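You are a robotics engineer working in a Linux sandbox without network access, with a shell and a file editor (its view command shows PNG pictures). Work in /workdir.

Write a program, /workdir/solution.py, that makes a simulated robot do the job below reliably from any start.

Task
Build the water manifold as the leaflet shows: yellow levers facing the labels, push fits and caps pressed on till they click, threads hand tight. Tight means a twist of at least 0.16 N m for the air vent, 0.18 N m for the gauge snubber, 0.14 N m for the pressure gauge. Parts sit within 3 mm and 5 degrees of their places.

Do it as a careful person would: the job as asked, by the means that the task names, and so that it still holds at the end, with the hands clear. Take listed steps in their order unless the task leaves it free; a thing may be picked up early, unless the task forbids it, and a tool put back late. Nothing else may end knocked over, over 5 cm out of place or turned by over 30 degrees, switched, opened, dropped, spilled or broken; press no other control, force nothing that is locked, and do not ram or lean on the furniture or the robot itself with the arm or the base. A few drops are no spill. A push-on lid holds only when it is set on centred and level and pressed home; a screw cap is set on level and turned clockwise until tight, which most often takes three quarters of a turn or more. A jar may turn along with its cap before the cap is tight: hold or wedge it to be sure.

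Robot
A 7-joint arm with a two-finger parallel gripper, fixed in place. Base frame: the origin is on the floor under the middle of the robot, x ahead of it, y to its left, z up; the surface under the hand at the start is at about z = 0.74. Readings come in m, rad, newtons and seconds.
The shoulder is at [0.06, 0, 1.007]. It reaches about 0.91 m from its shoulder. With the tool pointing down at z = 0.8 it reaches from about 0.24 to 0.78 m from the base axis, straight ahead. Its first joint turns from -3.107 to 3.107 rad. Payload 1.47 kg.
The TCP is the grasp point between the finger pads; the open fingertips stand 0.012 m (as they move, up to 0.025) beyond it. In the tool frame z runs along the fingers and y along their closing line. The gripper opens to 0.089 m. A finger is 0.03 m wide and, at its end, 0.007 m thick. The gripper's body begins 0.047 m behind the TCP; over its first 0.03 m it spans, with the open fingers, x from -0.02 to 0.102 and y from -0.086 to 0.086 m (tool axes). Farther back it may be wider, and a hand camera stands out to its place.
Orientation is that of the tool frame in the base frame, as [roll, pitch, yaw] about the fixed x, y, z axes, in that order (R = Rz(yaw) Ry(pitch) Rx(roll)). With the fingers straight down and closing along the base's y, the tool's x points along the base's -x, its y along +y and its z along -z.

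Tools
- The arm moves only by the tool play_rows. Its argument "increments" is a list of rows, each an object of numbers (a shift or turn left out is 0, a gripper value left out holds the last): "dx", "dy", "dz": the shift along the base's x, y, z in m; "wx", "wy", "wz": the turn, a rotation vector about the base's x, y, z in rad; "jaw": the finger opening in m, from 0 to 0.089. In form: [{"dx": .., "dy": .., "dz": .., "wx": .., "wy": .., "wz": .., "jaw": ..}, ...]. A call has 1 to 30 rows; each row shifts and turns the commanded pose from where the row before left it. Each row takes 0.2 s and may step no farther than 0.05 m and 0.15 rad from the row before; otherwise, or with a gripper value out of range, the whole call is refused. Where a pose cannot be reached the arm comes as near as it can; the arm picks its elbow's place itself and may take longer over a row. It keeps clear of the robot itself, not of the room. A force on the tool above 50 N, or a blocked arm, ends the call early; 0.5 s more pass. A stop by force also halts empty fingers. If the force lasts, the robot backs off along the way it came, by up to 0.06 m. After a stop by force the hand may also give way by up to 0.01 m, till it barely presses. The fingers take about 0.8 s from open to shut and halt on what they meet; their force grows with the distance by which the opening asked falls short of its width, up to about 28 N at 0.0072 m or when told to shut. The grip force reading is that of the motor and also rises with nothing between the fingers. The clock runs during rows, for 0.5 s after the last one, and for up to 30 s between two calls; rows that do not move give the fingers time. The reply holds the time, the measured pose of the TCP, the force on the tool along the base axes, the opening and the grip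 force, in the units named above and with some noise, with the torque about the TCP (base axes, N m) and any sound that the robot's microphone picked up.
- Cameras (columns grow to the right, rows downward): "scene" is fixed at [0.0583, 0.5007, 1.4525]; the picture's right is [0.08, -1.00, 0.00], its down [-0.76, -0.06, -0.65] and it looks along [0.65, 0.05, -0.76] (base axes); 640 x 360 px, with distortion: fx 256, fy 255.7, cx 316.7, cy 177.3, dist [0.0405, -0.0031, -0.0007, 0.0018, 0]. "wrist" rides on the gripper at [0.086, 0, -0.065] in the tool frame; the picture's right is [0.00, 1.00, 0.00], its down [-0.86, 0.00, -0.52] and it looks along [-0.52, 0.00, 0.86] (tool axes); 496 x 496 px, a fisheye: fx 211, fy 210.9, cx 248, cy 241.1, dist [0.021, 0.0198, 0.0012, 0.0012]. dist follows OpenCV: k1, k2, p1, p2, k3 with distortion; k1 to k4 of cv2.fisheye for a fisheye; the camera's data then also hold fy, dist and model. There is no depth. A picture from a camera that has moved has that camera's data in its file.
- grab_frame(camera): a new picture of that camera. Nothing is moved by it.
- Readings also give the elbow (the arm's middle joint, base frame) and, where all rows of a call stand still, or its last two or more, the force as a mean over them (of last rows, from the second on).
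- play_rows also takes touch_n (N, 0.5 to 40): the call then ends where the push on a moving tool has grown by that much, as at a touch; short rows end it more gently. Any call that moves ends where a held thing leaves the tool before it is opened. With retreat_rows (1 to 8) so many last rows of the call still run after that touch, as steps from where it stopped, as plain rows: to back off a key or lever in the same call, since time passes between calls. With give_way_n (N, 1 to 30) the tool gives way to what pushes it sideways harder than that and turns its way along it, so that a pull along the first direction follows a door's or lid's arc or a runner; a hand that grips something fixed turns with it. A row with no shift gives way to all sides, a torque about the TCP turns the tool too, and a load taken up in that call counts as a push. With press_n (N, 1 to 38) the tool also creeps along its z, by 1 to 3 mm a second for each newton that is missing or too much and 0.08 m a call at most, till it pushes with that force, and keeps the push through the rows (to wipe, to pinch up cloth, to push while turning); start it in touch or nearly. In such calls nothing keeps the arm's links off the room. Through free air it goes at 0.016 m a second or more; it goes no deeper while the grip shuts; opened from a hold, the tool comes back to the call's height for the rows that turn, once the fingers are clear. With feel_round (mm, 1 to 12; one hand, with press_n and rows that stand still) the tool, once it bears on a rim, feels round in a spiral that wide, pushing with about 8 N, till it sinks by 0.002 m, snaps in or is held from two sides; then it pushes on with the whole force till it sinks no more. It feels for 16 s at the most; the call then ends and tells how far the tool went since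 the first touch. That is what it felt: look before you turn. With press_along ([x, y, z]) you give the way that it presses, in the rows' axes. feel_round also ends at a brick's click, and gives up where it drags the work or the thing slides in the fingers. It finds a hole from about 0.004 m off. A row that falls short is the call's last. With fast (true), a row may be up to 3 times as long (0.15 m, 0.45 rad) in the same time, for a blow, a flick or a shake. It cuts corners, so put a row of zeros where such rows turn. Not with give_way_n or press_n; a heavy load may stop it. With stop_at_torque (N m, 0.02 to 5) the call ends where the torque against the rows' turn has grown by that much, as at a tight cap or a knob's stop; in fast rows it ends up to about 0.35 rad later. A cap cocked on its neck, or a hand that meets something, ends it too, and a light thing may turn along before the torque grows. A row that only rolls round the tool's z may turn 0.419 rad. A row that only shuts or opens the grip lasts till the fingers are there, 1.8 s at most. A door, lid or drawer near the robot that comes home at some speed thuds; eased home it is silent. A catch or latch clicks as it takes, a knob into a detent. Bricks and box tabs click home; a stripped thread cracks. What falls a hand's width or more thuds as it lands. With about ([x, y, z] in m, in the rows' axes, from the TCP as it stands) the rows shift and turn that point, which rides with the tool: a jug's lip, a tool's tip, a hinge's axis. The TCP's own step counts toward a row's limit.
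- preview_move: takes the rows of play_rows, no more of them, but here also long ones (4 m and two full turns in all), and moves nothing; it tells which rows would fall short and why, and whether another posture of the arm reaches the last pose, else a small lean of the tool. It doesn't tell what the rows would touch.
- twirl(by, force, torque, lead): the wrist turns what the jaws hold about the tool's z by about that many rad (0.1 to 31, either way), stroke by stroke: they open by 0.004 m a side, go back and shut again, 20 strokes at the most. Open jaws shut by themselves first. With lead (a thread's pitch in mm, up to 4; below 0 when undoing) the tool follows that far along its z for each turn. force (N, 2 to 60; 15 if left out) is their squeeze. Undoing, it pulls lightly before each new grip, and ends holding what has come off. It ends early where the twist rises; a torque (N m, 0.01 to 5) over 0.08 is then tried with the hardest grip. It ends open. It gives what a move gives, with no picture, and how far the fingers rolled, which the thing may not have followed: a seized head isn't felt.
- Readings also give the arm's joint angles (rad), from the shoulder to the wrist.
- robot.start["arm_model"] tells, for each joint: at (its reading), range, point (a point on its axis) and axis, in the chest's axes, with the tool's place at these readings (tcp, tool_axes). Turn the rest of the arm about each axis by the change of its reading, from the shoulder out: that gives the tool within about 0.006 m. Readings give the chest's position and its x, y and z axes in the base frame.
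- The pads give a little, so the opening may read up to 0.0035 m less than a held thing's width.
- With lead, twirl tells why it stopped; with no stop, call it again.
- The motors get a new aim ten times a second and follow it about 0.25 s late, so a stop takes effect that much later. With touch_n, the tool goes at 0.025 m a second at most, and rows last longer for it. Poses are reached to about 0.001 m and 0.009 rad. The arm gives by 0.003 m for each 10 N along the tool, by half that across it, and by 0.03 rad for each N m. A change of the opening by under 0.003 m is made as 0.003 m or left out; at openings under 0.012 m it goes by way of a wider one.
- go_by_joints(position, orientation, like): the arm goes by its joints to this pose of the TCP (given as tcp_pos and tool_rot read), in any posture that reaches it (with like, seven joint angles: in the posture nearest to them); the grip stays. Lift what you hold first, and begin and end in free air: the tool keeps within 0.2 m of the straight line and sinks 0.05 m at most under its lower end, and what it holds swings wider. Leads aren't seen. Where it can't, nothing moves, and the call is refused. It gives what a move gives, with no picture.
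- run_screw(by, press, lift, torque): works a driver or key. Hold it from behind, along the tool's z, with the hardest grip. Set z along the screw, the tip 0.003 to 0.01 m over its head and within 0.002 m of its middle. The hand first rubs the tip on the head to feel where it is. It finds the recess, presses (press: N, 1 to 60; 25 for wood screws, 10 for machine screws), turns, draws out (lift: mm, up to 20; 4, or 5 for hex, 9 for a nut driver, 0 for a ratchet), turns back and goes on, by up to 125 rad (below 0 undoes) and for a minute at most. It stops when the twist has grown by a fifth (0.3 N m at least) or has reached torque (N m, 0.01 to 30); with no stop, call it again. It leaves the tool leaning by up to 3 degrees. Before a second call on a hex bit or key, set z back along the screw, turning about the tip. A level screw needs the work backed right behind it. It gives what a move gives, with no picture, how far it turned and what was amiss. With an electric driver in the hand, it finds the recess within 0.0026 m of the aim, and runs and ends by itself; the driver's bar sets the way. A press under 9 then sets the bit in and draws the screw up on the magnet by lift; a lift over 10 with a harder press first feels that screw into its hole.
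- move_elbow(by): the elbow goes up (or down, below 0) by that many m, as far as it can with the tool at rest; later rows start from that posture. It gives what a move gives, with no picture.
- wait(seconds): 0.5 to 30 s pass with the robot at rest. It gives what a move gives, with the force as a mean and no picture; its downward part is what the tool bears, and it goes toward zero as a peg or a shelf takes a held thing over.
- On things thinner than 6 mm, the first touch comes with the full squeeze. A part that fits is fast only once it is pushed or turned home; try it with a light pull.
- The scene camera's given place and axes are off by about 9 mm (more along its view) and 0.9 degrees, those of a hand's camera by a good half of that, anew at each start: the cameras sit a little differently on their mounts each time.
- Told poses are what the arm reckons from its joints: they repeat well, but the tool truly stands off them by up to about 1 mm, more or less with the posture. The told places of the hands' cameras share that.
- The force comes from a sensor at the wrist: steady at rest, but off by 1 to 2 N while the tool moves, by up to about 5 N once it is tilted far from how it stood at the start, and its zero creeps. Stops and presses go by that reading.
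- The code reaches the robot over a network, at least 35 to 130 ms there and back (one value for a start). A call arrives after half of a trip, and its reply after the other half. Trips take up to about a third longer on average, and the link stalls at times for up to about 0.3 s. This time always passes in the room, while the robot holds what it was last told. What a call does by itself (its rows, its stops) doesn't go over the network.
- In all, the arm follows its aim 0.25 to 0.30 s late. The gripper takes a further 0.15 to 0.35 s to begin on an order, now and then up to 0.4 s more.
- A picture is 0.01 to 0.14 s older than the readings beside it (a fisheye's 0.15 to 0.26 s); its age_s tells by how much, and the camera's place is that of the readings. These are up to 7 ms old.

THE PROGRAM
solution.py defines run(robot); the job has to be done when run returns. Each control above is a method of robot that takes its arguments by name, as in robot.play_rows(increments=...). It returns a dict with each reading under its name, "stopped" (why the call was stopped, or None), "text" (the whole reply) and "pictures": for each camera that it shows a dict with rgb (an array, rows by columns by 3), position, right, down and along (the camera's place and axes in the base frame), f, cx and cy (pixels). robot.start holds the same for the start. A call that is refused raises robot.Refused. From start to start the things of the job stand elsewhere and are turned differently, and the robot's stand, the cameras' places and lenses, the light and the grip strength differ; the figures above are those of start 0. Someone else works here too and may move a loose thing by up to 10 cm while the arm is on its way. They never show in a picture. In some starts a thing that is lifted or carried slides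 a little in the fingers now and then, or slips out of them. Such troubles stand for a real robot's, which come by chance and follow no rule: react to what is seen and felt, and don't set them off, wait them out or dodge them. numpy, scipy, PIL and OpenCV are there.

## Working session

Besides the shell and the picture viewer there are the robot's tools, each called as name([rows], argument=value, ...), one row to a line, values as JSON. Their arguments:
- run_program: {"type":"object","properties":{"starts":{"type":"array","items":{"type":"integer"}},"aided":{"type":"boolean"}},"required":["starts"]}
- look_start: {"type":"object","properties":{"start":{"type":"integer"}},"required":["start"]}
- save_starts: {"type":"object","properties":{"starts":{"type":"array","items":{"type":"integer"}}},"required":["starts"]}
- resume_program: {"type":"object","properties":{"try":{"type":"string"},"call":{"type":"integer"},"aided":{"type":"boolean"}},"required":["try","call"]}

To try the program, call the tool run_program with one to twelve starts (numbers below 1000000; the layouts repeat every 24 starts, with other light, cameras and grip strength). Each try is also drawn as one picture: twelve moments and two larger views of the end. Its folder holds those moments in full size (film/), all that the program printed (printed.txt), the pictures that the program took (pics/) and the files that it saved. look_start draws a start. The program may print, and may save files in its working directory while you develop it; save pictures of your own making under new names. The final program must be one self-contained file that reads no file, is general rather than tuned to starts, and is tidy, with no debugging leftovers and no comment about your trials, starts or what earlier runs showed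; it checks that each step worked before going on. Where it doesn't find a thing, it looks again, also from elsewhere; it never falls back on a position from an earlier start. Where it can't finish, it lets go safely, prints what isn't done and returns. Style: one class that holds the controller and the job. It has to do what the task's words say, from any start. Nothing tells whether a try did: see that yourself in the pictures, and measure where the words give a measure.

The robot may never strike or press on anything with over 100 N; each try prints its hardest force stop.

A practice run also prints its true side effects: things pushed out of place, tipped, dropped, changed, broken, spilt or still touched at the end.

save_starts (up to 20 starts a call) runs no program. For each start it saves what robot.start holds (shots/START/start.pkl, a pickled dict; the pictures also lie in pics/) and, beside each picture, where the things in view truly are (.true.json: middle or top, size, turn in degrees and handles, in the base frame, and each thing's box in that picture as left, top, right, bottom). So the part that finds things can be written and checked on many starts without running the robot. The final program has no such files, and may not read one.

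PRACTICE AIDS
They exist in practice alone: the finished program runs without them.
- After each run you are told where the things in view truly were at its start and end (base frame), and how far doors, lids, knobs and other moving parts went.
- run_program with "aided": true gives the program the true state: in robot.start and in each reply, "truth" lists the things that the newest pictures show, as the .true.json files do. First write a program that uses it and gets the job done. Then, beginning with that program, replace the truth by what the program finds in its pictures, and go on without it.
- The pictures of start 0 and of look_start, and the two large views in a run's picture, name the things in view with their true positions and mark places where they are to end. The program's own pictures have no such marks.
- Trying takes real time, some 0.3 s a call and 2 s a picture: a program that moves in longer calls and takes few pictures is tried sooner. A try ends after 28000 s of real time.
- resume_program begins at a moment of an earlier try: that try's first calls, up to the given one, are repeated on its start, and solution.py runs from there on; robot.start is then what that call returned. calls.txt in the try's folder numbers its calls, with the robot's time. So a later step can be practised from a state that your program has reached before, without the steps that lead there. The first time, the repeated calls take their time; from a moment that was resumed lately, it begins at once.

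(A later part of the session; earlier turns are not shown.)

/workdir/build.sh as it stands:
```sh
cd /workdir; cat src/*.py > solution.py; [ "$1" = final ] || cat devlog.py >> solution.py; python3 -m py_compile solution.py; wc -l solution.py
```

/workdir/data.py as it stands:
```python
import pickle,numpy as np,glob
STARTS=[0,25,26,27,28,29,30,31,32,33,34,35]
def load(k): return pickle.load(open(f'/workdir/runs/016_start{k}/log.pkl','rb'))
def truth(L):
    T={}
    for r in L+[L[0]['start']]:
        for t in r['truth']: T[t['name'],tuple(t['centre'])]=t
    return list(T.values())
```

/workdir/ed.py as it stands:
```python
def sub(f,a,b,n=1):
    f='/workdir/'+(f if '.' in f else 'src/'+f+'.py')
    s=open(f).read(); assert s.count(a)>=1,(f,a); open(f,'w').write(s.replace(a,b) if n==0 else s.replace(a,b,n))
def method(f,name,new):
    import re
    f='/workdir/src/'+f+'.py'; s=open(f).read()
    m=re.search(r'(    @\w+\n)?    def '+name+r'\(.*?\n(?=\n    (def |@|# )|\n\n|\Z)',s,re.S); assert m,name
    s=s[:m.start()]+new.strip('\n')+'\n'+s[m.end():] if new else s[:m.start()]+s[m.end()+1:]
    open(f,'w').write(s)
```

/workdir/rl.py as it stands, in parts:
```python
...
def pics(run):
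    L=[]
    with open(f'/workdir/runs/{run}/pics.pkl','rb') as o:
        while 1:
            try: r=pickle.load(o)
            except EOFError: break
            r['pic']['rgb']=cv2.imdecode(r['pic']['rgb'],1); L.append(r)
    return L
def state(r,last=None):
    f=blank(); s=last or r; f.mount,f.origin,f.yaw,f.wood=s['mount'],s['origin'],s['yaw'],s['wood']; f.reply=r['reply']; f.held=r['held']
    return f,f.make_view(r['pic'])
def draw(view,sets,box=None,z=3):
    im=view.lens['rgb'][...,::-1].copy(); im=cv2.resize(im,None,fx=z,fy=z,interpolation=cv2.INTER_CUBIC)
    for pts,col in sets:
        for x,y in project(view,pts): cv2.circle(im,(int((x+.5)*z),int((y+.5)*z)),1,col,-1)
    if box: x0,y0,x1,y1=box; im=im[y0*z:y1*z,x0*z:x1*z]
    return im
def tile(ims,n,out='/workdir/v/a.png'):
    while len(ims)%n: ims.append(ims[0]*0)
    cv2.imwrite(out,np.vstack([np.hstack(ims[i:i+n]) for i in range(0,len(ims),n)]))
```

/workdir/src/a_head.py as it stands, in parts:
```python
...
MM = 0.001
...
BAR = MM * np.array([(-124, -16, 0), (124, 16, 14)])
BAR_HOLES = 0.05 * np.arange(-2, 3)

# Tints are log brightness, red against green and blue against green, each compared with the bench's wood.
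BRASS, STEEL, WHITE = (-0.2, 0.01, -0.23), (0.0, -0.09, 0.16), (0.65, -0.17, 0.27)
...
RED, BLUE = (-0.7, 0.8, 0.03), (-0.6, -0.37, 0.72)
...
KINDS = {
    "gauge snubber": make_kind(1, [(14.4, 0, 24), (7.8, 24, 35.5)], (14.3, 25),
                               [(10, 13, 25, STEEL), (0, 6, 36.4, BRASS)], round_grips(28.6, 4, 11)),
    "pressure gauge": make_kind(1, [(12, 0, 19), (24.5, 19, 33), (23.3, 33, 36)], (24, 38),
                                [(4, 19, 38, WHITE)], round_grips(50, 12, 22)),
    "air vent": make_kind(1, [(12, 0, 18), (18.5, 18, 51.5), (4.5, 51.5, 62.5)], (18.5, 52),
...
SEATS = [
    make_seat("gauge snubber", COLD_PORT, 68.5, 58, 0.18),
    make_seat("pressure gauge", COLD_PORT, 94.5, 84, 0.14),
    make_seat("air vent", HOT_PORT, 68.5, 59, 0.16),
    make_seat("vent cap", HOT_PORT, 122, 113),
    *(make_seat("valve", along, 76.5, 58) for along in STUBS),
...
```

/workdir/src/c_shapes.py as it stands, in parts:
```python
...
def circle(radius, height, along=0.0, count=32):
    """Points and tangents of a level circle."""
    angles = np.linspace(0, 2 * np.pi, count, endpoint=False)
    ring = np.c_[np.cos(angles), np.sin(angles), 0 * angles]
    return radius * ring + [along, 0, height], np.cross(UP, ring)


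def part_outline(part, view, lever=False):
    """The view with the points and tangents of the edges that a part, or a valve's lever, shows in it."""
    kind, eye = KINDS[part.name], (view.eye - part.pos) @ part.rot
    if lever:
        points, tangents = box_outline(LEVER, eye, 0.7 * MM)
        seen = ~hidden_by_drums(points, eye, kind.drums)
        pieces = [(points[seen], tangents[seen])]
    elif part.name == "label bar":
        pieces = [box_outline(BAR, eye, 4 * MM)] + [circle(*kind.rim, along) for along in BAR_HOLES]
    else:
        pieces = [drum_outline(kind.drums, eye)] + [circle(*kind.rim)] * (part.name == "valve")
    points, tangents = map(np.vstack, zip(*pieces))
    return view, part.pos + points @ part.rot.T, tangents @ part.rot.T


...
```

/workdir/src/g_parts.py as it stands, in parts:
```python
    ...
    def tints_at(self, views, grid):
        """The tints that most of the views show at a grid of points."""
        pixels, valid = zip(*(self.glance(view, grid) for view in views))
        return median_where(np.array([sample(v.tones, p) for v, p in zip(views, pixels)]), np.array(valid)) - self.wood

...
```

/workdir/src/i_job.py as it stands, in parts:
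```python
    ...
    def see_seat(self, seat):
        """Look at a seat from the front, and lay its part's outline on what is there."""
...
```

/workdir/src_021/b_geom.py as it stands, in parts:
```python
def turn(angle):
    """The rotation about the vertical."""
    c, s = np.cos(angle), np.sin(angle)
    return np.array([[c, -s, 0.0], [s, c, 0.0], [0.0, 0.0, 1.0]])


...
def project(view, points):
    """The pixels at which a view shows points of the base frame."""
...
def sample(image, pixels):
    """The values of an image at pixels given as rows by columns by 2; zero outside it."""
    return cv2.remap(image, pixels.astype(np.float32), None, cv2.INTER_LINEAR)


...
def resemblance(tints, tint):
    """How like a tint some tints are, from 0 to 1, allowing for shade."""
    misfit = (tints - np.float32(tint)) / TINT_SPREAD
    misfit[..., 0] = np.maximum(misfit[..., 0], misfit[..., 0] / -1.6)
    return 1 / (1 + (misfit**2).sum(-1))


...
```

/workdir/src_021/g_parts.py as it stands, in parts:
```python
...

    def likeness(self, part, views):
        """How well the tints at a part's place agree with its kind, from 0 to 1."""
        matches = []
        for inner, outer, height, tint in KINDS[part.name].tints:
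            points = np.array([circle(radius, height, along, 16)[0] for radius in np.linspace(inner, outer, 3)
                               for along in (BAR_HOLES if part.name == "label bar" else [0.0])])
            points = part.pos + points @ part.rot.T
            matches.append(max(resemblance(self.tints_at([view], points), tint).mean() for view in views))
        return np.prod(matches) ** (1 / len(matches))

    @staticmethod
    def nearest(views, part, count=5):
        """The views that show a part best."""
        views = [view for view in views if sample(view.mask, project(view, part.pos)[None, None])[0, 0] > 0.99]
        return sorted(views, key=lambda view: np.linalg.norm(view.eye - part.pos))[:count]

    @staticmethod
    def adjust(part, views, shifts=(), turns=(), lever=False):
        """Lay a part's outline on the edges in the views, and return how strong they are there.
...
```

```bash
cd /workdir; cat src/i_job.py; cat devlog.py
```

```text
    # ---- Handling parts ----

    def in_hand(self):
        """The held part, placed by the tool's measured pose."""
        tcp, rot = self.measured()
        part = self.held.part
        part.pos, part.rot = tcp + rot @ self.held.offset, rot @ self.held.twist
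        return part

    def hold(self, part, grip):
        """Note how a part sits between the closed fingers."""
        tcp, rot = self.measured()
        offset, twist = (part.pos - tcp) @ rot, rot.T @ part.rot
        offset[1] = -(twist @ grip.centre)[1]
        self.held = Record(part=part, grip=grip, offset=offset, twist=twist)

    def tool_for(self, pos, rot):
        """The tool's pose that gives the held part a pose."""
        tool = rot @ self.held.twist.T
        return pos - tool @ self.held.offset, tool

    def hover(self, pos, rot):
        self.travel(np.r_[pos[:2], max(pos[2] + 0.05, self.clear_height(pos, rot, WIDE))], rot, WIDE)

    def unmoved(self, part, views, slack):
        """Whether some views show a part where it is thought to be."""
        twin = Record(**vars(part))
        if self.locate(twin, views, 6 * MM) < SURE:
            return False
        self.face(twin, views)
        return (np.linalg.norm(twin.pos - part.pos) < slack
                and abs(wrap(heading_of(twin.rot) - heading_of(part.rot))) < (8 if part.name == "valve" else 1.5) * DEG)

    def grasp(self, part, grip, rot):
        """From above a part, go down and close the fingers on it."""
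        pos, gap = tcp_at(part, grip, rot), grip.width + SLACK
        above = np.r_[pos[:2], min(self.pos[2], self.clear_height(pos, rot, gap) - 0.01)]
        self.play(self.line(above, rot) + [gap], gap)
        self.settle(pos)
        if self.shift((pos[2] - self.measured()[0][2]) * UP, touch_n=5) and self.measured()[0][2] > pos[2] + 3 * MM:
            raise Trouble(f"the hand met something on its way to the {part.name}")
        self.play([0.0])
        if abs(self.reply["finger_gap"] - grip.width) > 3.5 * MM:
            raise Trouble(f"the fingers didn't get the {part.name}")
        self.hold(part, grip)

    def pick(self, way):
        """Make sure that a part is still there, in doubt from several sides, and take it."""
        part, rot = way.part, hand(way.heading, way.grip.lean)
        self.hover(tcp_at(part, way.grip, rot), rot)
        if not self.unmoved(part, [self.look()], 2.5 * MM):
            if not self.unmoved(part, self.look_round(part.pos + KINDS[part.name].height * UP), 1.5 * MM):
                raise Trouble(f"the {part.name} isn't where it was")
            self.hover(tcp_at(part, way.grip, rot), rot)
        self.grasp(part, way.grip, rot)
        self.loose = [other for other in self.loose if other is not part]
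        self.held.origin = Record(**vars(part))
        self.play(self.line(self.pos + 0.028 * UP, step=0.01))

    def check_hold(self):
        """See how the part sits in the fingers now; it may have slid or turned."""
        self.look()
        self.tare = np.array(self.reply["ft_force"])

    def lower(self, height):
        """Lower the held part till it touches or its foot is at a height; return how far above that it is."""
        self.shift((height - self.in_hand().pos[2]) * UP, touch_n=4)
        return self.in_hand().pos[2] - height

    def bring(self, pos, rot, height):
        """Carry the held part to some height above a place, lower it gently and line it up just above that place."""
        self.travel(*self.tool_for(pos + height * UP, rot))
        self.check_hold()
        self.play(self.line(*self.tool_for(pos + height * UP, rot)))
        if self.lower(pos[2] + 4 * MM) > 2 * MM:
            self.shift(4 * MM * UP)
        self.settle(pos, self.held.offset)

    def put_down(self, spot):
        """Stand the held part on the bench or in its rack."""
        if foot := KINDS[self.held.part.name].foot:
            self.enter(np.r_[spot.pos[:2], self.origin[2] + RACK_TOP], spot.rot, RACK_TOP - foot)
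        else:
            self.bring(spot.pos, spot.rot, 0.066)
        if self.lower(spot.pos[2] - 10 * MM) > 25 * MM:
            self.clutter = np.vstack([self.clutter, [*spot.pos[:2], 0.02, self.in_hand().pos[2]]])
            raise Trouble("the spot isn't free")
        self.ease()
        part = self.in_hand()
        part.pos[2], part.rot = spot.pos[2], turn(heading_of(part.rot))
        self.let_go()
        self.loose.append(part)

    # ---- Fitting ----

    def press(self, depth, force=PUSH):
        """Push straight down in steps, till a click, the force, or depth is passed; then ease off."""
        start = self.measured()[0]
        for _ in range(25):
            load, moved = self.load(), self.measured()[0] - start
            if self.clicked or load[2] > force or moved[2] < -depth:
                break
            aside = np.clip(0.3 * MM * load[:2] - 0.3 * moved[:2], -2 * MM, 2 * MM)
            self.shift(np.r_[aside, -MM * np.clip((force + 3 - load[2]) / 3, 1.5, 4)])
        self.ease()

    def enter(self, mouth, rot, depth):
        """Start the held part into or onto a mouth; where it lands on the rim, lift it and try close by."""
        self.bring(mouth, rot, 0.03)
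        self.clicked, level, heights = False, self.measured()[0][2], {}
        for _ in PROBES:
            rim, best = max([mouth[2], *heights.values()]), min(heights, key=heights.get, default=None)
            probe = best if heights and heights[best] < rim - BITE else PROBES[len(heights)]
            if heights:
                self.shift((level - self.measured()[0][2]) * UP)
                self.settle(mouth + turn(hand_heading(self.rot)) @ [*probe, 0], self.held.offset)
            left = self.lower(mouth[2] - depth)
            if left > depth - BITE - MM:
                self.press(left, 7)
            heights[probe] = self.in_hand().pos[2]
            if self.clicked or heights[probe] < rim - BITE:
                return
            level = max(level, self.measured()[0][2] + 3 * MM)
        raise Trouble(f"the {self.held.part.name} doesn't go on")

    def press_from_above(self, seat, rise):
        """Push a part home with the fingertips on its top; it stands rise above its home."""
        top = self.seated(seat).pos + (KINDS[seat.name].height + rise) * UP
        gap = {"valve": 14 * MM, "label bar": 22 * MM}.get(seat.name, 0.0)
        posts = self.obstacles(self.fitted[-1])
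        posts = posts[np.linalg.norm(posts[:, :2] - top[:2], axis=1) > 0.01]
        for lean, heading in itertools.product(np.array([25, 38, 12]) * DEG, np.array([90, 75, 105, 60, 120]) * DEG):
            rot = hand(self.yaw + heading, lean)
            pos = top - rot @ [-14 * MM, 0, fingertip(gap)]
            if self.has_room(pos, rot, gap, posts):
                break
        else:
            raise Trouble(f"the top of the {seat.name} is out of reach")
        self.travel(pos + 0.012 * UP, rot, gap)
        self.settle(pos)
        self.tare, self.clicked = np.array(self.reply["ft_force"]), False
        touched = self.shift(-(0.018 + rise) * UP, touch_n=5)
        self.press(self.measured()[0][2] - pos[2] + rise + 8 * MM)
        self.shift(0.02 * UP)
        if not touched:
            raise Trouble(f"the {seat.name} can't be felt on its seat")

    def screw_on(self, seat, stroke):
        """Turn the held part clockwise, stroke by stroke, till it is hand tight."""
        def swing(start, end):
            angles = np.linspace(start, end, int(abs(end - start) / 0.13) + 2)[1:]
            sinks = THREAD_LEAD * (done + np.maximum(angles, start)) / (2 * np.pi)
            return [(centre + turn(-angle) @ (pos - centre) - sink * UP, turn(-angle) @ rot)
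                    for angle, sink in zip(angles, sinks)]

        centre, held, (pos, rot) = self.in_hand().pos, self.held, self.measured()
        idle, done, angle, patience, hard_steps = self.reply["wrist_torque"][2], 0.0, 0.0, 0, 0
        while done + angle < MOST_TURNS * 2 * np.pi:
            if angle > stroke - 2 * DEG:
                self.held = None
                self.play([held.grip.width + SLACK, *swing(angle, 0.0), 0.0])
                self.held, done, angle = held, done + angle, 0.0
            if patience:
                self.play(swing(angle, angle + 3 * DEG))
                angle, patience = angle + 3 * DEG, patience - 1
            else:
                patience = 6 * self.play(swing(angle, stroke), stop_at_torque=0.2)
                angle = wrap(hand_heading(rot) - hand_heading(self.rot))
            twist = self.reply["wrist_torque"][2] - idle
            hard_steps += twist > seat.twist + SPARE_TWIST / 2
            if twist > seat.twist + SPARE_TWIST or hard_steps > 8:
                self.ease()
                return done + angle
            if twist > 0.16:
                patience = 4
        raise Trouble(f"the {seat.name} doesn't get tight")

    def take_hold(self, seat, part):
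        """Grip a part that sits on its seat so that it can be turned there; return the way to do so."""
        others = self.obstacles(self.fitted[SEATS.index(seat)])
        way = self.plan(part, part if seat.twist else self.seated(seat), others, sweep=seat.twist > 0)
        if not way:
            raise Trouble(f"the {seat.name} is out of reach")
        rot = hand(way.heading + bool(seat.twist) * (heading_of(way.rot) - heading_of(part.rot)), way.grip.lean)
        self.hover(tcp_at(part, way.grip, rot), rot)
        self.tare = np.array(self.reply["ft_force"])
        self.grasp(part, way.grip, rot)
        return way

    def slide_on(self, way):
        """Lower the bar along the risers till the palm is just above them."""
        self.play(self.line(*self.tool_for(way.pos + 0.011 * UP, way.low_rot), step=0.005), touch_n=6)
        self.ease()

    def square_lever(self, seat):
        """See to it that the lever of the valve on a seat faces the labels."""
        for attempt in range(ATTEMPTS):
            valve, home = self.see_seat(seat), self.seated(seat)
            if abs(wrap(heading_of(valve.rot) - self.yaw)) < (2.0 + 0.5 * attempt) * DEG:
                return
            valve.pos = home.pos
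            self.take_hold(seat, valve)
            self.play(self.line(*self.tool_for(self.in_hand().pos, home.rot)))
            self.let_go()
        raise Trouble("a lever doesn't stay facing the labels")

    def see_seat(self, seat):
        """Look at a seat from the front, and lay its part's outline on what is there."""
        part = self.seated(seat)
        view = self.look_from(seat.along, -0.10, seat.home + KINDS[seat.name].height + 0.12, 0)
        for span in (12 * MM, 3 * MM):
            part.sureness = self.adjust(part, [view], [span * UP, 2 * MM * part.rot[:, 0]])
        part.sureness *= self.likeness(part, [view], 1 if part.name == "label bar" else None)
        if part.name == "valve":
            for span in (20 * DEG, 3 * DEG):
                self.adjust(part, [view], turns=[span * UP], lever=True)
        return part

    def inspect(self, seat):
        part = self.see_seat(seat)
        if part.sureness < SURE:
            raise Trouble(f"the {seat.name} isn't to be seen on its seat")
        return part

    def install(self, seat, way):
        """Put the held part on its seat, and fasten it as far as the grip can."""
        self.enter(self.on_bench([seat.along, 0, seat.entry]), way.rot, min(seat.entry - seat.home, 0.022))
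        if seat.twist:
            self.screw_on(seat, way.stroke)
        elif seat.name == "label bar":
            self.slide_on(way)
        else:
            self.press(self.in_hand().pos[2] - way.pos[2] + 9 * MM)
        self.fast = self.clicked or seat.twist > 0
        self.let_go()
        self.fitted.append(self.seated(seat, 0.01))

    def finish(self, seat):
        """Check the part that was last put on, and do what it still lacks."""
        part = self.inspect(seat)
        rise = max(0.0, part.pos[2] - self.seated(seat).pos[2])
        if seat.twist and not self.fast:
            self.screw_on(seat, self.take_hold(seat, part).stroke)
            self.let_go()
        elif not self.fast and (seat.name != "label bar" or rise > 2 * MM):
            self.press_from_above(seat, rise)
            if not self.clicked and self.inspect(seat).pos[2] > self.seated(seat).pos[2] + 2.5 * MM:
                raise Trouble(f"the {seat.name} doesn't go home")
        self.fast = True
        self.fitted[-1] = self.seated(seat)
        if seat.name == "valve" or "riser" in seat.name:
            self.square_lever(next(other for other in SEATS if (other.name, other.along) == ("valve", seat.along)))

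    # ---- The job ----

    def take_stock(self, views=()):
        """Look over the bench for the parts that are still to be fitted, from other places too if one is missing."""
        wanted, views = {name: len(self.open_seats(name)) for name in KINDS}, list(views)
        for aside, turned in ((0.0, 0), (0.04, -35)):
            views += [self.look_from(x + aside, y + aside, z, heading + turned * np.sign(heading or 1), lean)
                      for x, y, z, heading, lean in SURVEY[::-1 if turned else 1]]
            if not self.chart:
                self.calibrate(views)
                if self.fit_manifold(views) < SURE:
                    raise Trouble("the manifold's stubs aren't to be seen")
                self.map_bench(views)
            self.loose = self.find_parts(views, wanted)
            if len(self.loose) == sum(wanted.values()):
                break

    def get_clear(self):
        """Stand down what is in the hand, or leave it where it is stuck, and lift the hand."""
        self.ease()
        if self.held and not self.shift(0.03 * UP, touch_n=12):
            self.put_down(self.held.origin if "riser" in self.held.part.name else self.plan_down())
        else:
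            self.ease()
            self.let_go()
        self.shift(0.08 * UP, touch_n=15)

    def recover(self, step):
        """Get clear after a mishap; unless the step's part is on its seat, look at the bench anew."""
        self.fast &= len(self.fitted) > step
        self.get_clear()
        self.fitted[step:] = [self.seated(SEATS[step], 0.02)]
        try:
            self.inspect(SEATS[step])
        except Trouble:
            self.fitted.pop()
            self.take_stock()

    def fetch(self, seat):
        """Take a part for a seat, moving others aside first if need be; return the way to fit it."""
        for _ in range(8):
            way, fits = self.next_move(seat)
            self.pick(way)
            if fits:
                return way
            self.put_down(way)
        raise Trouble(f"no {seat.name} can be got at")

    def fit(self, step):
        seat = SEATS[step]
        for attempt in range(ATTEMPTS):
            try:
                if attempt:
                    self.recover(step)
                if len(self.fitted) == step:
                    self.install(seat, self.fetch(seat))
                return self.finish(seat)
            except (Trouble, self.robot.Refused) as trouble:
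                print(f"Trouble with the {seat.name}: {trouble}.")
        raise Trouble(f"the {seat.name} couldn't be fitted")

    def run(self):
        step = 0
        try:
            self.take_stock([self.find_manifold()])
            self.fixtures = np.vstack([self.manifold_posts(), self.rack_posts()])
            self.map_clutter()
            for step in range(len(SEATS)):
                self.fit(step)
            print("The manifold is built.")
        except (Trouble, self.robot.Refused) as trouble:
            print(f"Stopped: {trouble}. Not done: {', '.join(seat.name for seat in SEATS[step:])}.")
            self.get_clear()
        self.look_from(0, -0.16, 0.34, 0)


def run(robot):
    Fitter(robot).run()


# ======== development only ========
import pickle as _pk, time as _tm, traceback as _tb
_F = open('trace.txt', 'w', buffering=1); _PICS = []; _N = [0]
np.set_printoptions(suppress=True, linewidth=250, precision=1)
_SKIP = ('t','mean force','stops so far','tcp_pos','tool_rot','ft_force','wrist_torque','finger_gap','gripper_force','joint angles','elbow','chest position','chest axes',"joints allow a turn about the tool's z of")
def _B(s, p): return (p - s.origin) @ turn(s.yaw) * 1e3
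def _L(s, *a): print('%d %.0f' % (_N[0], s.reply['t']), *a, file=_F)
def _P(s, p): return '%s %s yaw %.1f tilt %.1f' % (p.name, _B(s, p.pos), wrap(heading_of(p.rot) - s.yaw) / DEG, np.arccos(min(1, p.rot[2, 2])) / DEG)
class _Rb:
    def __init__(s, robot): s.r = robot; s.start = robot.start; s.Refused = robot.Refused; s.f = None
    def __getattr__(s, n):
        def call(**k):
            r = getattr(s.r, n)(**k); _N[0] += 1; f = s.f
            if n == 'grab_frame':
                p = dict(r['pictures'][k['camera']]); p['rgb'] = cv2.imencode('.png', p['rgb'])[1]
                with open('pics.pkl', 'ab') as o: _pk.dump(dict(n=_N[0], pic=p, truth=r.get('truth'), reply={a: b for a, b in f.reply.items() if a != 'truth'}, held=f.held, mount=f.mount, origin=f.origin, yaw=f.yaw, wood=f.wood), o)
                if f.held and r.get('truth'):
                    q = f.in_hand(); mid = q.pos + q.rot @ [0, -.0045 * (q.name == 'valve'), KINDS[q.name].height / 2]
                    t = min(r['truth'], key=lambda t: np.linalg.norm(np.array(t.get('centre', [9, 9, 9])) - mid))
                    if np.linalg.norm(t['centre'] - mid) < .03: _L(f, 'TRUE', t['name'], 'off', (t['centre'] - mid) @ turn(hand_heading(f.rot)) * 1e3, 'yaw %.1f' % (wrap(t['yaw'] * DEG - heading_of(q.rot)) / DEG), 'tilt', t['tilt'])
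            elif r.get('truth') and False: pass
            if n == 'grab_frame' and r.get('truth') and not f.held:
                f.levers = {int(round((_B(f, t['centre'])[0] + 103) / 50)): round(wrap(t['yaw'] * DEG - f.yaw) / DEG) for t in r['truth'] if 'valve' in t['name'] and abs(_B(f, t['centre'])[1]) < 8 and abs(_B(f, t['centre'])[0]) < 120}
            if n == 'grab_frame': pass
            elif n != 'wait' or 'heard' in r['text']:
                t = np.array(r['tcp_pos']); R = Rotation.from_euler('xyz', r['tool_rot']).as_matrix()
                ex = [l[:260] for l in r['text'].split('\n') if l.split(':')[0] not in _SKIP]
                print('    %d %.1f' % (_N[0], r['t']), len(k.get('increments', ())), {a: b for a, b in k.items() if a not in ('increments', 'position', 'orientation', 'like')} or '',
                      ('foot %s' % _B(f, t + R @ f.held.offset)) if f.held else 'tcp %s' % _B(f, t), 'e', (t - f.pos - sum(np.array([w.get(a, 0) for a in ('dx', 'dy', 'dz')]) for w in k.get('increments', ()))) * 1e3, 'F', r['ft_force'] - f.tare, 'T', r['wrist_torque'][2], 'g %.1f' % (r['finger_gap'] * 1e3), 'j3 %.1f' % r['joint angles'][2], ex or '', file=_F)
            return r
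        return call
def _wrap(name, before=None, after=None):
    raw = Fitter.__dict__[name]; fn = getattr(Fitter, name)
    def w(s, *a, **k):
        st = before(s, *a) if before else None
        try: r = fn(s, *a, **k)
        except Trouble as e:
            if not hasattr(e, 'told'): e.told = 1; _L(s, 'TROUBLE in', name, e)
            raise
        if after: after(s, r, st, *a)
        return r
    setattr(Fitter, name, w)
def _hold(s): p = s.in_hand(); return p.pos.copy(), p.rot.copy()
def _hold2(s, r, st):
    p = s.in_hand(); R = s.measured()[1]; w = rotation_vector(p.rot @ st[1].T); m = p.rot[:, 2] - st[1][:, 2]; d = p.pos - st[0]; fw = np.cross(UP, R[:, 1])
    _L(s, 'HOLD', p.name, 'str %s foot fw %.1f up %.1f tilt %.1f yaw %.1f' % (r and round(r, 2), d @ fw * 1e3, d[2] * 1e3, w @ R[:, 1] / DEG, w[2] / DEG))
def _stock(s, r, st, *a):
    _L(s, 'STOCK', len(s.loose), 'origin', (s.origin * 1e3), 'yaw %.2f' % (s.yaw / DEG), 'mount', s.mount * 1e3)
    for p in s.loose: _L(s, '  ', _P(s, p), '%.2f' % p.sureness)
def _loc(s, r, st, p, v, span):
    if len(v) <= 3: _L(s, 'LOCATE', p.name, '%.2f' % r, _B(s, p.pos) - _B(s, st))
_wrap('check_hold', _hold, _hold2)
_wrap('enter', lambda s, *a: _N[0], lambda s, r, st, mouth, *a: _L(s, 'ENTERED calls', _N[0] - st, (s.in_hand().pos - mouth) @ turn(hand_heading(s.rot)) * 1e3))
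_wrap('take_stock', None, _stock)
_wrap('locate', lambda s, p, *a: p.pos.copy(), _loc)
_wrap('next_move', None, lambda s, r, st, seat: _L(s, 'MOVE', 'fit' if r[1] else 'aside', _P(s, r[0].part), '>', _B(s, r[0].pos), 'lean %.0f h %.0f ahead %.0f flat %d head %.0f cost %.1f' % (r[0].grip.lean / DEG, r[0].grip.height * 1e3, r[0].grip.ahead * 1e3, r[0].grip.flat, wrap(r[0].heading - s.yaw - np.pi / 2) / DEG, r[0].cost)))
_wrap('see_seat', None, lambda s, r, st, seat: _L(s, 'INSPECT', r and (_P(s, r), 'rise %.1f' % ((r.pos[2] - s.origin[2] - seat.home) * 1e3), '%.2f' % r.sureness), 'clicked', s.clicked, sorted(getattr(s, 'levers', {}).items()) if seat.name == 'valve' else ''))
_wrap('screw_on', None, lambda s, r, st, *a: _L(s, 'SCREWED', r))
for _n in ('pick', 'press', 'press_from_above', 'put_down', 'recover', 'slide_on', 'install', 'fit', 'take_hold', 'straighten', 'look_round', 'square_lever', 'finish'):
    if _n in Fitter.__dict__: _wrap(_n, lambda s, *a, n=_n: n in ('install', 'fit', 'square_lever', 'finish') or _L(s, n))
def run(robot):
    rb = _Rb(robot); f = rb.f = Fitter(rb); t0 = _tm.time()
    try: f.run()
    except Exception: print(_tb.format_exc()[-700:]); _F.write(_tb.format_exc())
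    print('real %.0f s' % (_tm.time() - t0))
```

```bash
cd /workdir; cat t34.py; cat rl.py; cat dev.py; cat ed.py; cat tv.py; ls runs | tail -30
```

```text
from rl import *
for run,ns in (('022_start48',(661,715)),('022_start55',(656,663)),('022_start56',(660,)),('022_start57',(599,)),('022_start58',(714,)),('022_start59',(628,635))):
    for r in pics(run):
        if r['n'] in ns:
            f,v=state(r); f.look_from=lambda *a:v
            p=f.see_seat(SEATS[14]); print(run,r['n'],round(p.sureness,3),((p.pos-f.origin)@turn(f.yaw)*1e3).round(1))
# loads the pictures of a run
from dev import *
import cv2
def pics(run):
    L=[]
    with open(f'/workdir/runs/{run}/pics.pkl','rb') as o:
        while 1:
            try: r=pickle.load(o)
            except EOFError: break
            r['pic']['rgb']=cv2.imdecode(r['pic']['rgb'],1); L.append(r)
    return L
def state(r,last=None):
    f=blank(); s=last or r; f.mount,f.origin,f.yaw,f.wood=s['mount'],s['origin'],s['yaw'],s['wood']; f.reply=r['reply']; f.held=r['held']
    return f,f.make_view(r['pic'])
def draw(view,sets,box=None,z=3):
    im=view.lens['rgb'][...,::-1].copy(); im=cv2.resize(im,None,fx=z,fy=z,interpolation=cv2.INTER_CUBIC)
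    for pts,col in sets:
        for x,y in project(view,pts): cv2.circle(im,(int((x+.5)*z),int((y+.5)*z)),1,col,-1)
    if box: x0,y0,x1,y1=box; im=im[y0*z:y1*z,x0*z:x1*z]
    return im
def tile(ims,n,out='/workdir/v/a.png'):
    while len(ims)%n: ims.append(ims[0]*0)
    cv2.imwrite(out,np.vstack([np.hstack(ims[i:i+n]) for i in range(0,len(ims),n)]))
import glob,time,sys,pickle
exec(compile(''.join(open(f).read() for f in sorted(glob.glob('/workdir/src/*.py'))),'job','exec'))
from data import *
np.set_printoptions(suppress=True,linewidth=200,precision=3)
def blank():
    f=object.__new__(Fitter); f.mount=np.zeros(6); f.origin=np.array([0,0,.74]); f.shoulder=np.array([.06,0,1.007]); return f
def ready(k):
    L=load(k); f=blank(); f.mount,f.origin,f.yaw=pickle.load(open(f'/workdir/cal/{k}.pkl','rb'))
    return f,[f.make_view(r['pictures']['wrist']) for r in L],truth(L)
def sub(f,a,b,n=1):
    f='/workdir/'+(f if '.' in f else 'src/'+f+'.py')
    s=open(f).read(); assert s.count(a)>=1,(f,a); open(f,'w').write(s.replace(a,b) if n==0 else s.replace(a,b,n))
def method(f,name,new):
    import re
    f='/workdir/src/'+f+'.py'; s=open(f).read()
    m=re.search(r'(    @\w+\n)?    def '+name+r'\(.*?\n(?=\n    (def |@|# )|\n\n|\Z)',s,re.S); assert m,name
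    s=s[:m.start()]+new.strip('\n')+'\n'+s[m.end():] if new else s[:m.start()]+s[m.end()+1:]
    open(f,'w').write(s)
# trace view: python3 tv.py run from to   (call numbers); without numbers only the headline lines
import sys,re
L=open(f'/workdir/runs/{sys.argv[1]}/trace.txt').read().split('\n')
for l in L:
    if not l.strip() or not l.split()[0].isdigit(): 
        if l.strip() and "tb" in sys.argv: print(l[:200])
        continue
    n=int(l.split()[0])
    if re.match(r'\d+ \d+    ',l) and 'stock' not in sys.argv: continue
    if len(sys.argv)>3 and sys.argv[2].isdigit():
        if not int(sys.argv[2])<=n<=int(sys.argv[3]): continue
    elif l.startswith('    ') or len(l.split())==3: continue
    l=re.sub(r"stopped in row (\d+): the force on the tool changed.*?['\"](?=[],])",r"TOUCH\1",l)
    l=re.sub(r"stopped in row (\d+): the torque.*?['\"](?=[],])",r"TORQ\1",l)
    l=l.replace("{'stop_at_torque': ",'{sat ').replace("'touch_n': ",'tn ').replace(", 'press_along': [0, 0, -1]",'')
    print(re.sub(r'\s+',' ',l).replace('[ ','[')[:300])
019_start0
019_start25
019_start26
019_start27
019_start29
020_start0
020_start25
020_start26
020_start27
020_start29
021_start48
021_start49
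021_start50
021_start51
021_start52
021_start53
021_start54
021_start55
022_start48
022_start55
022_start56
022_start57
022_start58
022_start59
023_start73
023_start74
023_start75
023_start76
023_start77
023_start78
```

```bash
cd /workdir; cat > t40.py <<'E'
from rl import *
ims=[]
for run,ns in (('022_start48',(661,715)),('022_start55',(656,663)),('022_start56',(660,)),('022_start57',(599,)),('022_start58',(714,)),('022_start59',(628,635))):
    for r in pics(run):
        if r['n'] in ns:
            f,v=state(r); f.look_from=lambda *a:v
            p=f.see_seat(SEATS[14])
            out=[]
            for x,t in zip(BAR_HOLES,(RED,RED,BLUE,BLUE,BLUE)):
                pts=p.pos+np.array([[(x+dx*MM,-16*MM,z*MM) for dx in (-12,-6,0,6,12) for z in (4,7,10)]])@p.rot.T
                T=sample(v.tones,project(v,pts))-f.wood
                out.append((np.median(T[0],0).round(2),round(float(resemblance(T,t).mean()),2)))
            print(run,r['n'],round(p.sureness,3),((p.pos-f.origin)@turn(f.yaw)*1e3).round(1),[o[1] for o in out],out[0][0],out[3][0])
            ims.append(draw(v,[(part_outline(p,v)[1],(0,255,0))],(70,130,430,330),2))
tile(ims[:6],2)
E
python3 t40.py
```

```text
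022_start48 661 0.059 [ -2.8  -0.  104.2] [0.04, 0.04, 0.03, 0.03, 0.03] [-0.59  0.06 -0.35] [-0.54  0.06 -0.32]
022_start48 715 0.055 [ -2.7  -0.  104.3] [0.04, 0.04, 0.03, 0.03, 0.03] [-0.7   0.07 -0.34] [-0.57  0.06 -0.33]
022_start55 656 0.115 [ -2.8   0.  116.5] [0.18, 0.08, 0.19, 0.34, 0.17] [-0.46  0.3   0.06] [ 0.2  -0.24  0.54]
022_start55 663 0.118 [ -2.9   0.  116.5] [0.16, 0.09, 0.2, 0.31, 0.18] [-0.41  0.26  0.08] [ 0.22 -0.26  0.55]
022_start56 660 0.113 [ -2.5   0.  118.3] [0.06, 0.22, 0.16, 0.36, 0.2] [-0.31  0.19  0.06] [ 0.07 -0.28  0.58]
022_start57 599 0.109 [ -3.9   0.  117.6] [0.1, 0.13, 0.17, 0.35, 0.16] [-0.37  0.26  0.1 ] [ 0.31 -0.24  0.52]
022_start58 714 0.091 [ -3.8  -0.  117.9] [0.13, 0.11, 0.16, 0.31, 0.16] [-0.38  0.25  0.08] [ 0.31 -0.25  0.54]
022_start59 628 0.111 [ -1.8  -0.  114.2] [0.2, 0.17, 0.33, 0.35, 0.34] [-0.54  0.33  0.05] [-0.01 -0.27  0.55]
022_start59 635 0.116 [ -1.7  -0.  114.2] [0.19, 0.14, 0.34, 0.34, 0.3] [-0.42  0.28  0.03] [ 0.07 -0.27  0.58]
```

View /workdir/v/a.png

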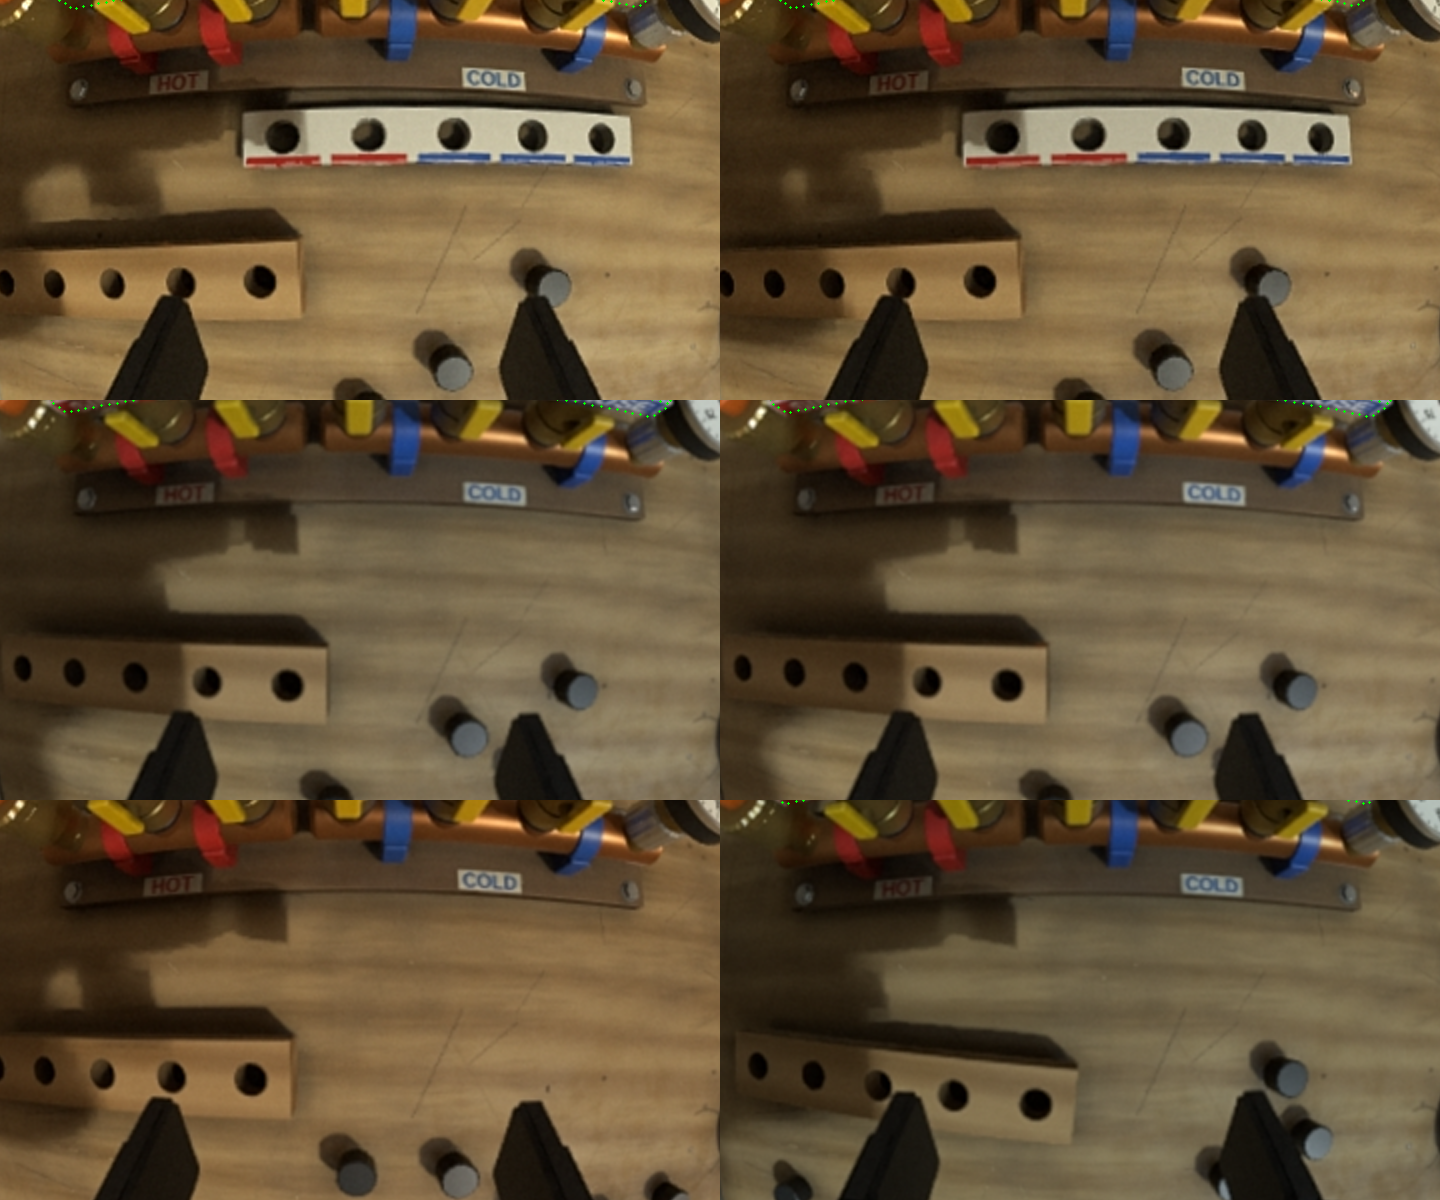

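```bash
cd /workdir; sed -i 's/(70,130,430,330),2/(70,20,430,170),2/' t40.py; python3 t40.py >/dev/null
```

```text
(no output)
```

View /workdir/v/a.png

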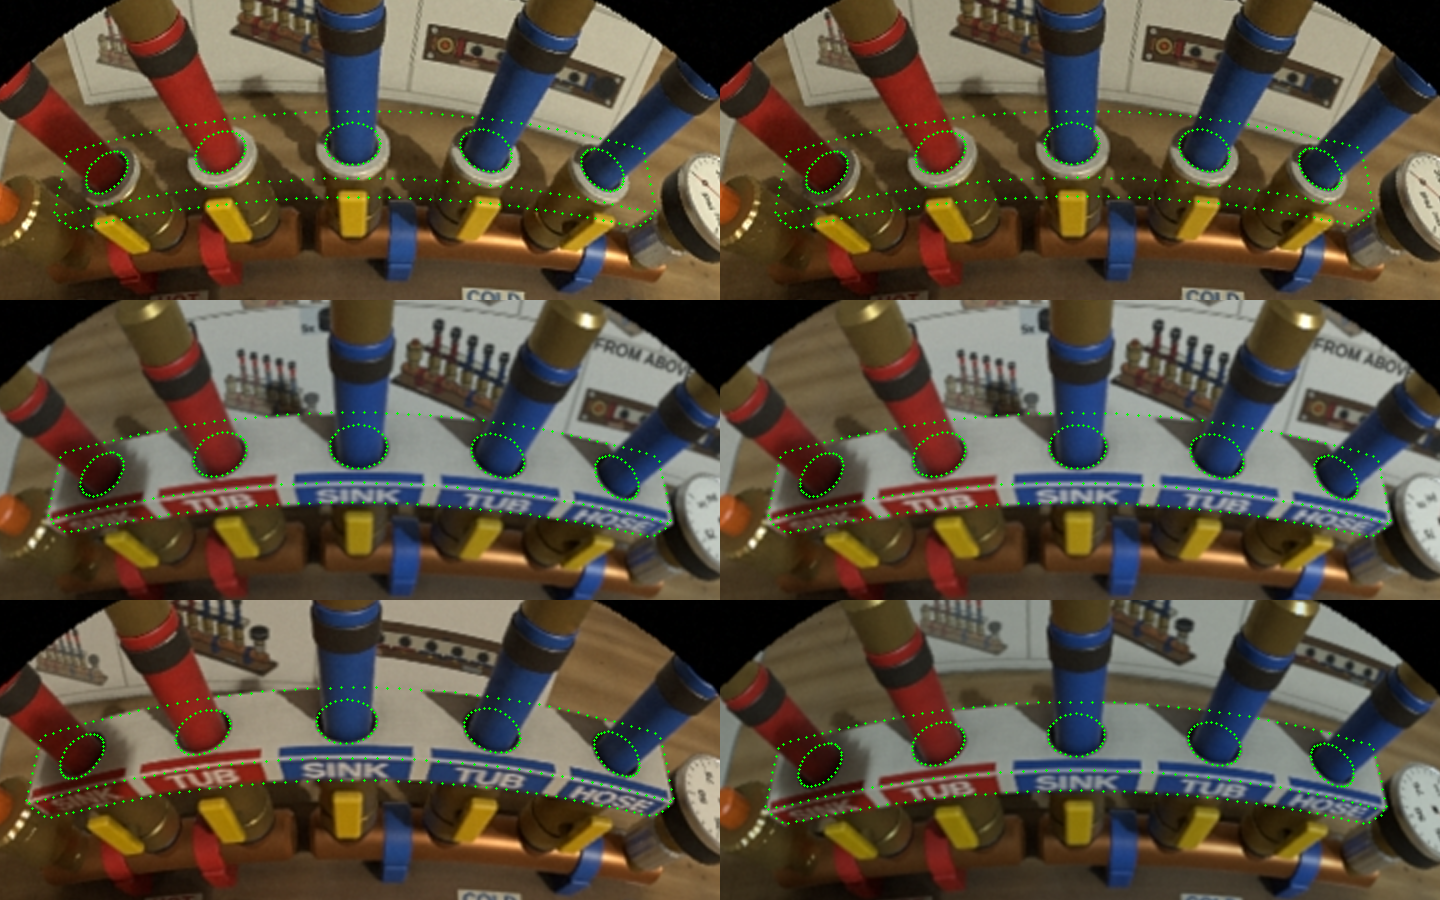

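```bash
cd /workdir; cat > e3.py <<'E'
from ed import *
sub('a_head','BAR_HOLES = 0.05 * np.arange(-2, 3)\n','BAR_HOLES = 0.05 * np.arange(-2, 3)\nLABEL = MM * np.array([(x, -16, z) for x in range(-18, 19, 4) for z in (2, 5, 8, 11, 13)])\n')
method('g_parts','likeness','''
    def likeness(self, part, views):
        """How well the tints at a part's place agree with its kind, from 0 to 1."""
        matches = []
        for inner, outer, height, tint in KINDS[part.name].tints:
            points = np.array([circle(radius, height, along, 16)[0] for radius in np.linspace(inner, outer, 3)
                               for along in (BAR_HOLES if part.name == "label bar" else [0.0])])
            points = part.pos + points @ part.rot.T
            matches.append(max(resemblance(self.tints_at([view], points), tint).mean() for view in views))
        return np.prod(matches) ** (1 / len(matches))

    def label_likeness(self, bar, view):
        """How well the bar's front shows two red labels and then three blue ones, from 0 to 1."""
        points = bar.pos + (LABEL + BAR_HOLES[:, None, None] * [1, 0, 0]) @ bar.rot.T
        tints = sample(view.tones, project(view, points)) - self.wood
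        return np.median([np.quantile(resemblance(label, tint), 0.85)
                          for label, tint in zip(tints, (RED, RED, BLUE, BLUE, BLUE))])
''')
sub('i_job','part.sureness *= self.likeness(part, [view], 1 if part.name == "label bar" else None)','part.sureness *= self.label_likeness(part, view) if part.name == "label bar" else self.likeness(part, [view])')
E
python3 e3.py; python3 t34.py; sh build.sh; time python3 mock2.py 27 2>&1 | tail -15 | cut -c1-200
```

```text
022_start48 661 0.005 [ -2.8  -0.  104.2]
022_start48 715 0.005 [ -2.7  -0.  104.3]
022_start55 656 0.094 [ -2.8   0.  116.5]
022_start55 663 0.086 [ -2.9   0.  116.5]
022_start56 660 0.109 [ -2.5   0.  118.3]
022_start57 599 0.095 [ -3.9   0.  117.6]
022_start58 714 0.084 [ -3.8  -0.  117.9]
022_start59 628 0.081 [ -1.8  -0.  114.2]
022_start59 635 0.073 [ -1.7  -0.  114.2]
1641 solution.py
  unreachable 1 of 2 r [0.6] z [0.9] 10 None [1.02, 0.18, 0.0, 2.36, 0.73, -0.08, -0.66] 0.559
  square 10 38 34 99 7.7
  square 11 38 34 106 9.7
  square 12 38 34 106 9.8
  square 13 38 34 106 10.0
  square 14 38 43 106 9.3
  unreachable 1 of 2 r [0.3] z [0.8] 15 None [0.3, -0.12, 0.0, 3.0, 0.39, -0.18, -0.23] 0.35
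  unreachable 1 of 3 r [0.3] z [0.8] 15 test cap [0.3, -0.12, 0.0, 3.0, 0.38, -0.18, -0.23] 0.35
  unreachable 1 of 2 r [0.4] z [0.8] 16 None [1.34, -0.01, 0.0, 2.87, 0.43, -0.16, -0.28] 0.388
  unreachable 1 of 3 r [0.4] z [0.8] 16 test cap [1.34, -0.01, 0.0, 2.87, 0.43, -0.16, -0.28] 0.388
  unreachable 1 of 2 r [0.5] z [0.8] 17 None [0.17, 0.16, 0.0, 2.59, -0.84, -0.05, 0.76] 0.455
  unreachable 2 of 3 r [0.5 0.5] z [0.8 0.8] 17 test cap [0.44, 0.19, 0.0, 2.62, 0.58, -0.13, -0.41] 0.455
The manifold is built.
real 75 s
sim time 723.8960000000151
real	1m15.133s
user	1m9.295s
sys	0m6.007s
```

```bash
cd /workdir; cat > e4.py <<'E'
from ed import *
sub('i_job','''        part.sureness *= self.label_likeness(part, view) if part.name == "label bar" else self.likeness(part, [view])
''','''        if part.name == "label bar":
            part.sureness = self.label_likeness(part, view) ** 2
        else:
            part.sureness *= self.likeness(part, [view])
''')
E
python3 e4.py; python3 t34.py | cut -c1-24 | tr '\n' ';'; sh build.sh
```

```text
022_start48 661 0.002 [ ;022_start48 715 0.002 [ ;022_start55 656 0.158 [ ;022_start55 663 0.129 [ ;022_start56 660 0.201 [ ;022_start57 599 0.156 [ ;022_start58 714 0.159 [ ;022_start59 628 0.122 [ ;022_start59 635 0.099 [ ;1644 solution.py
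```

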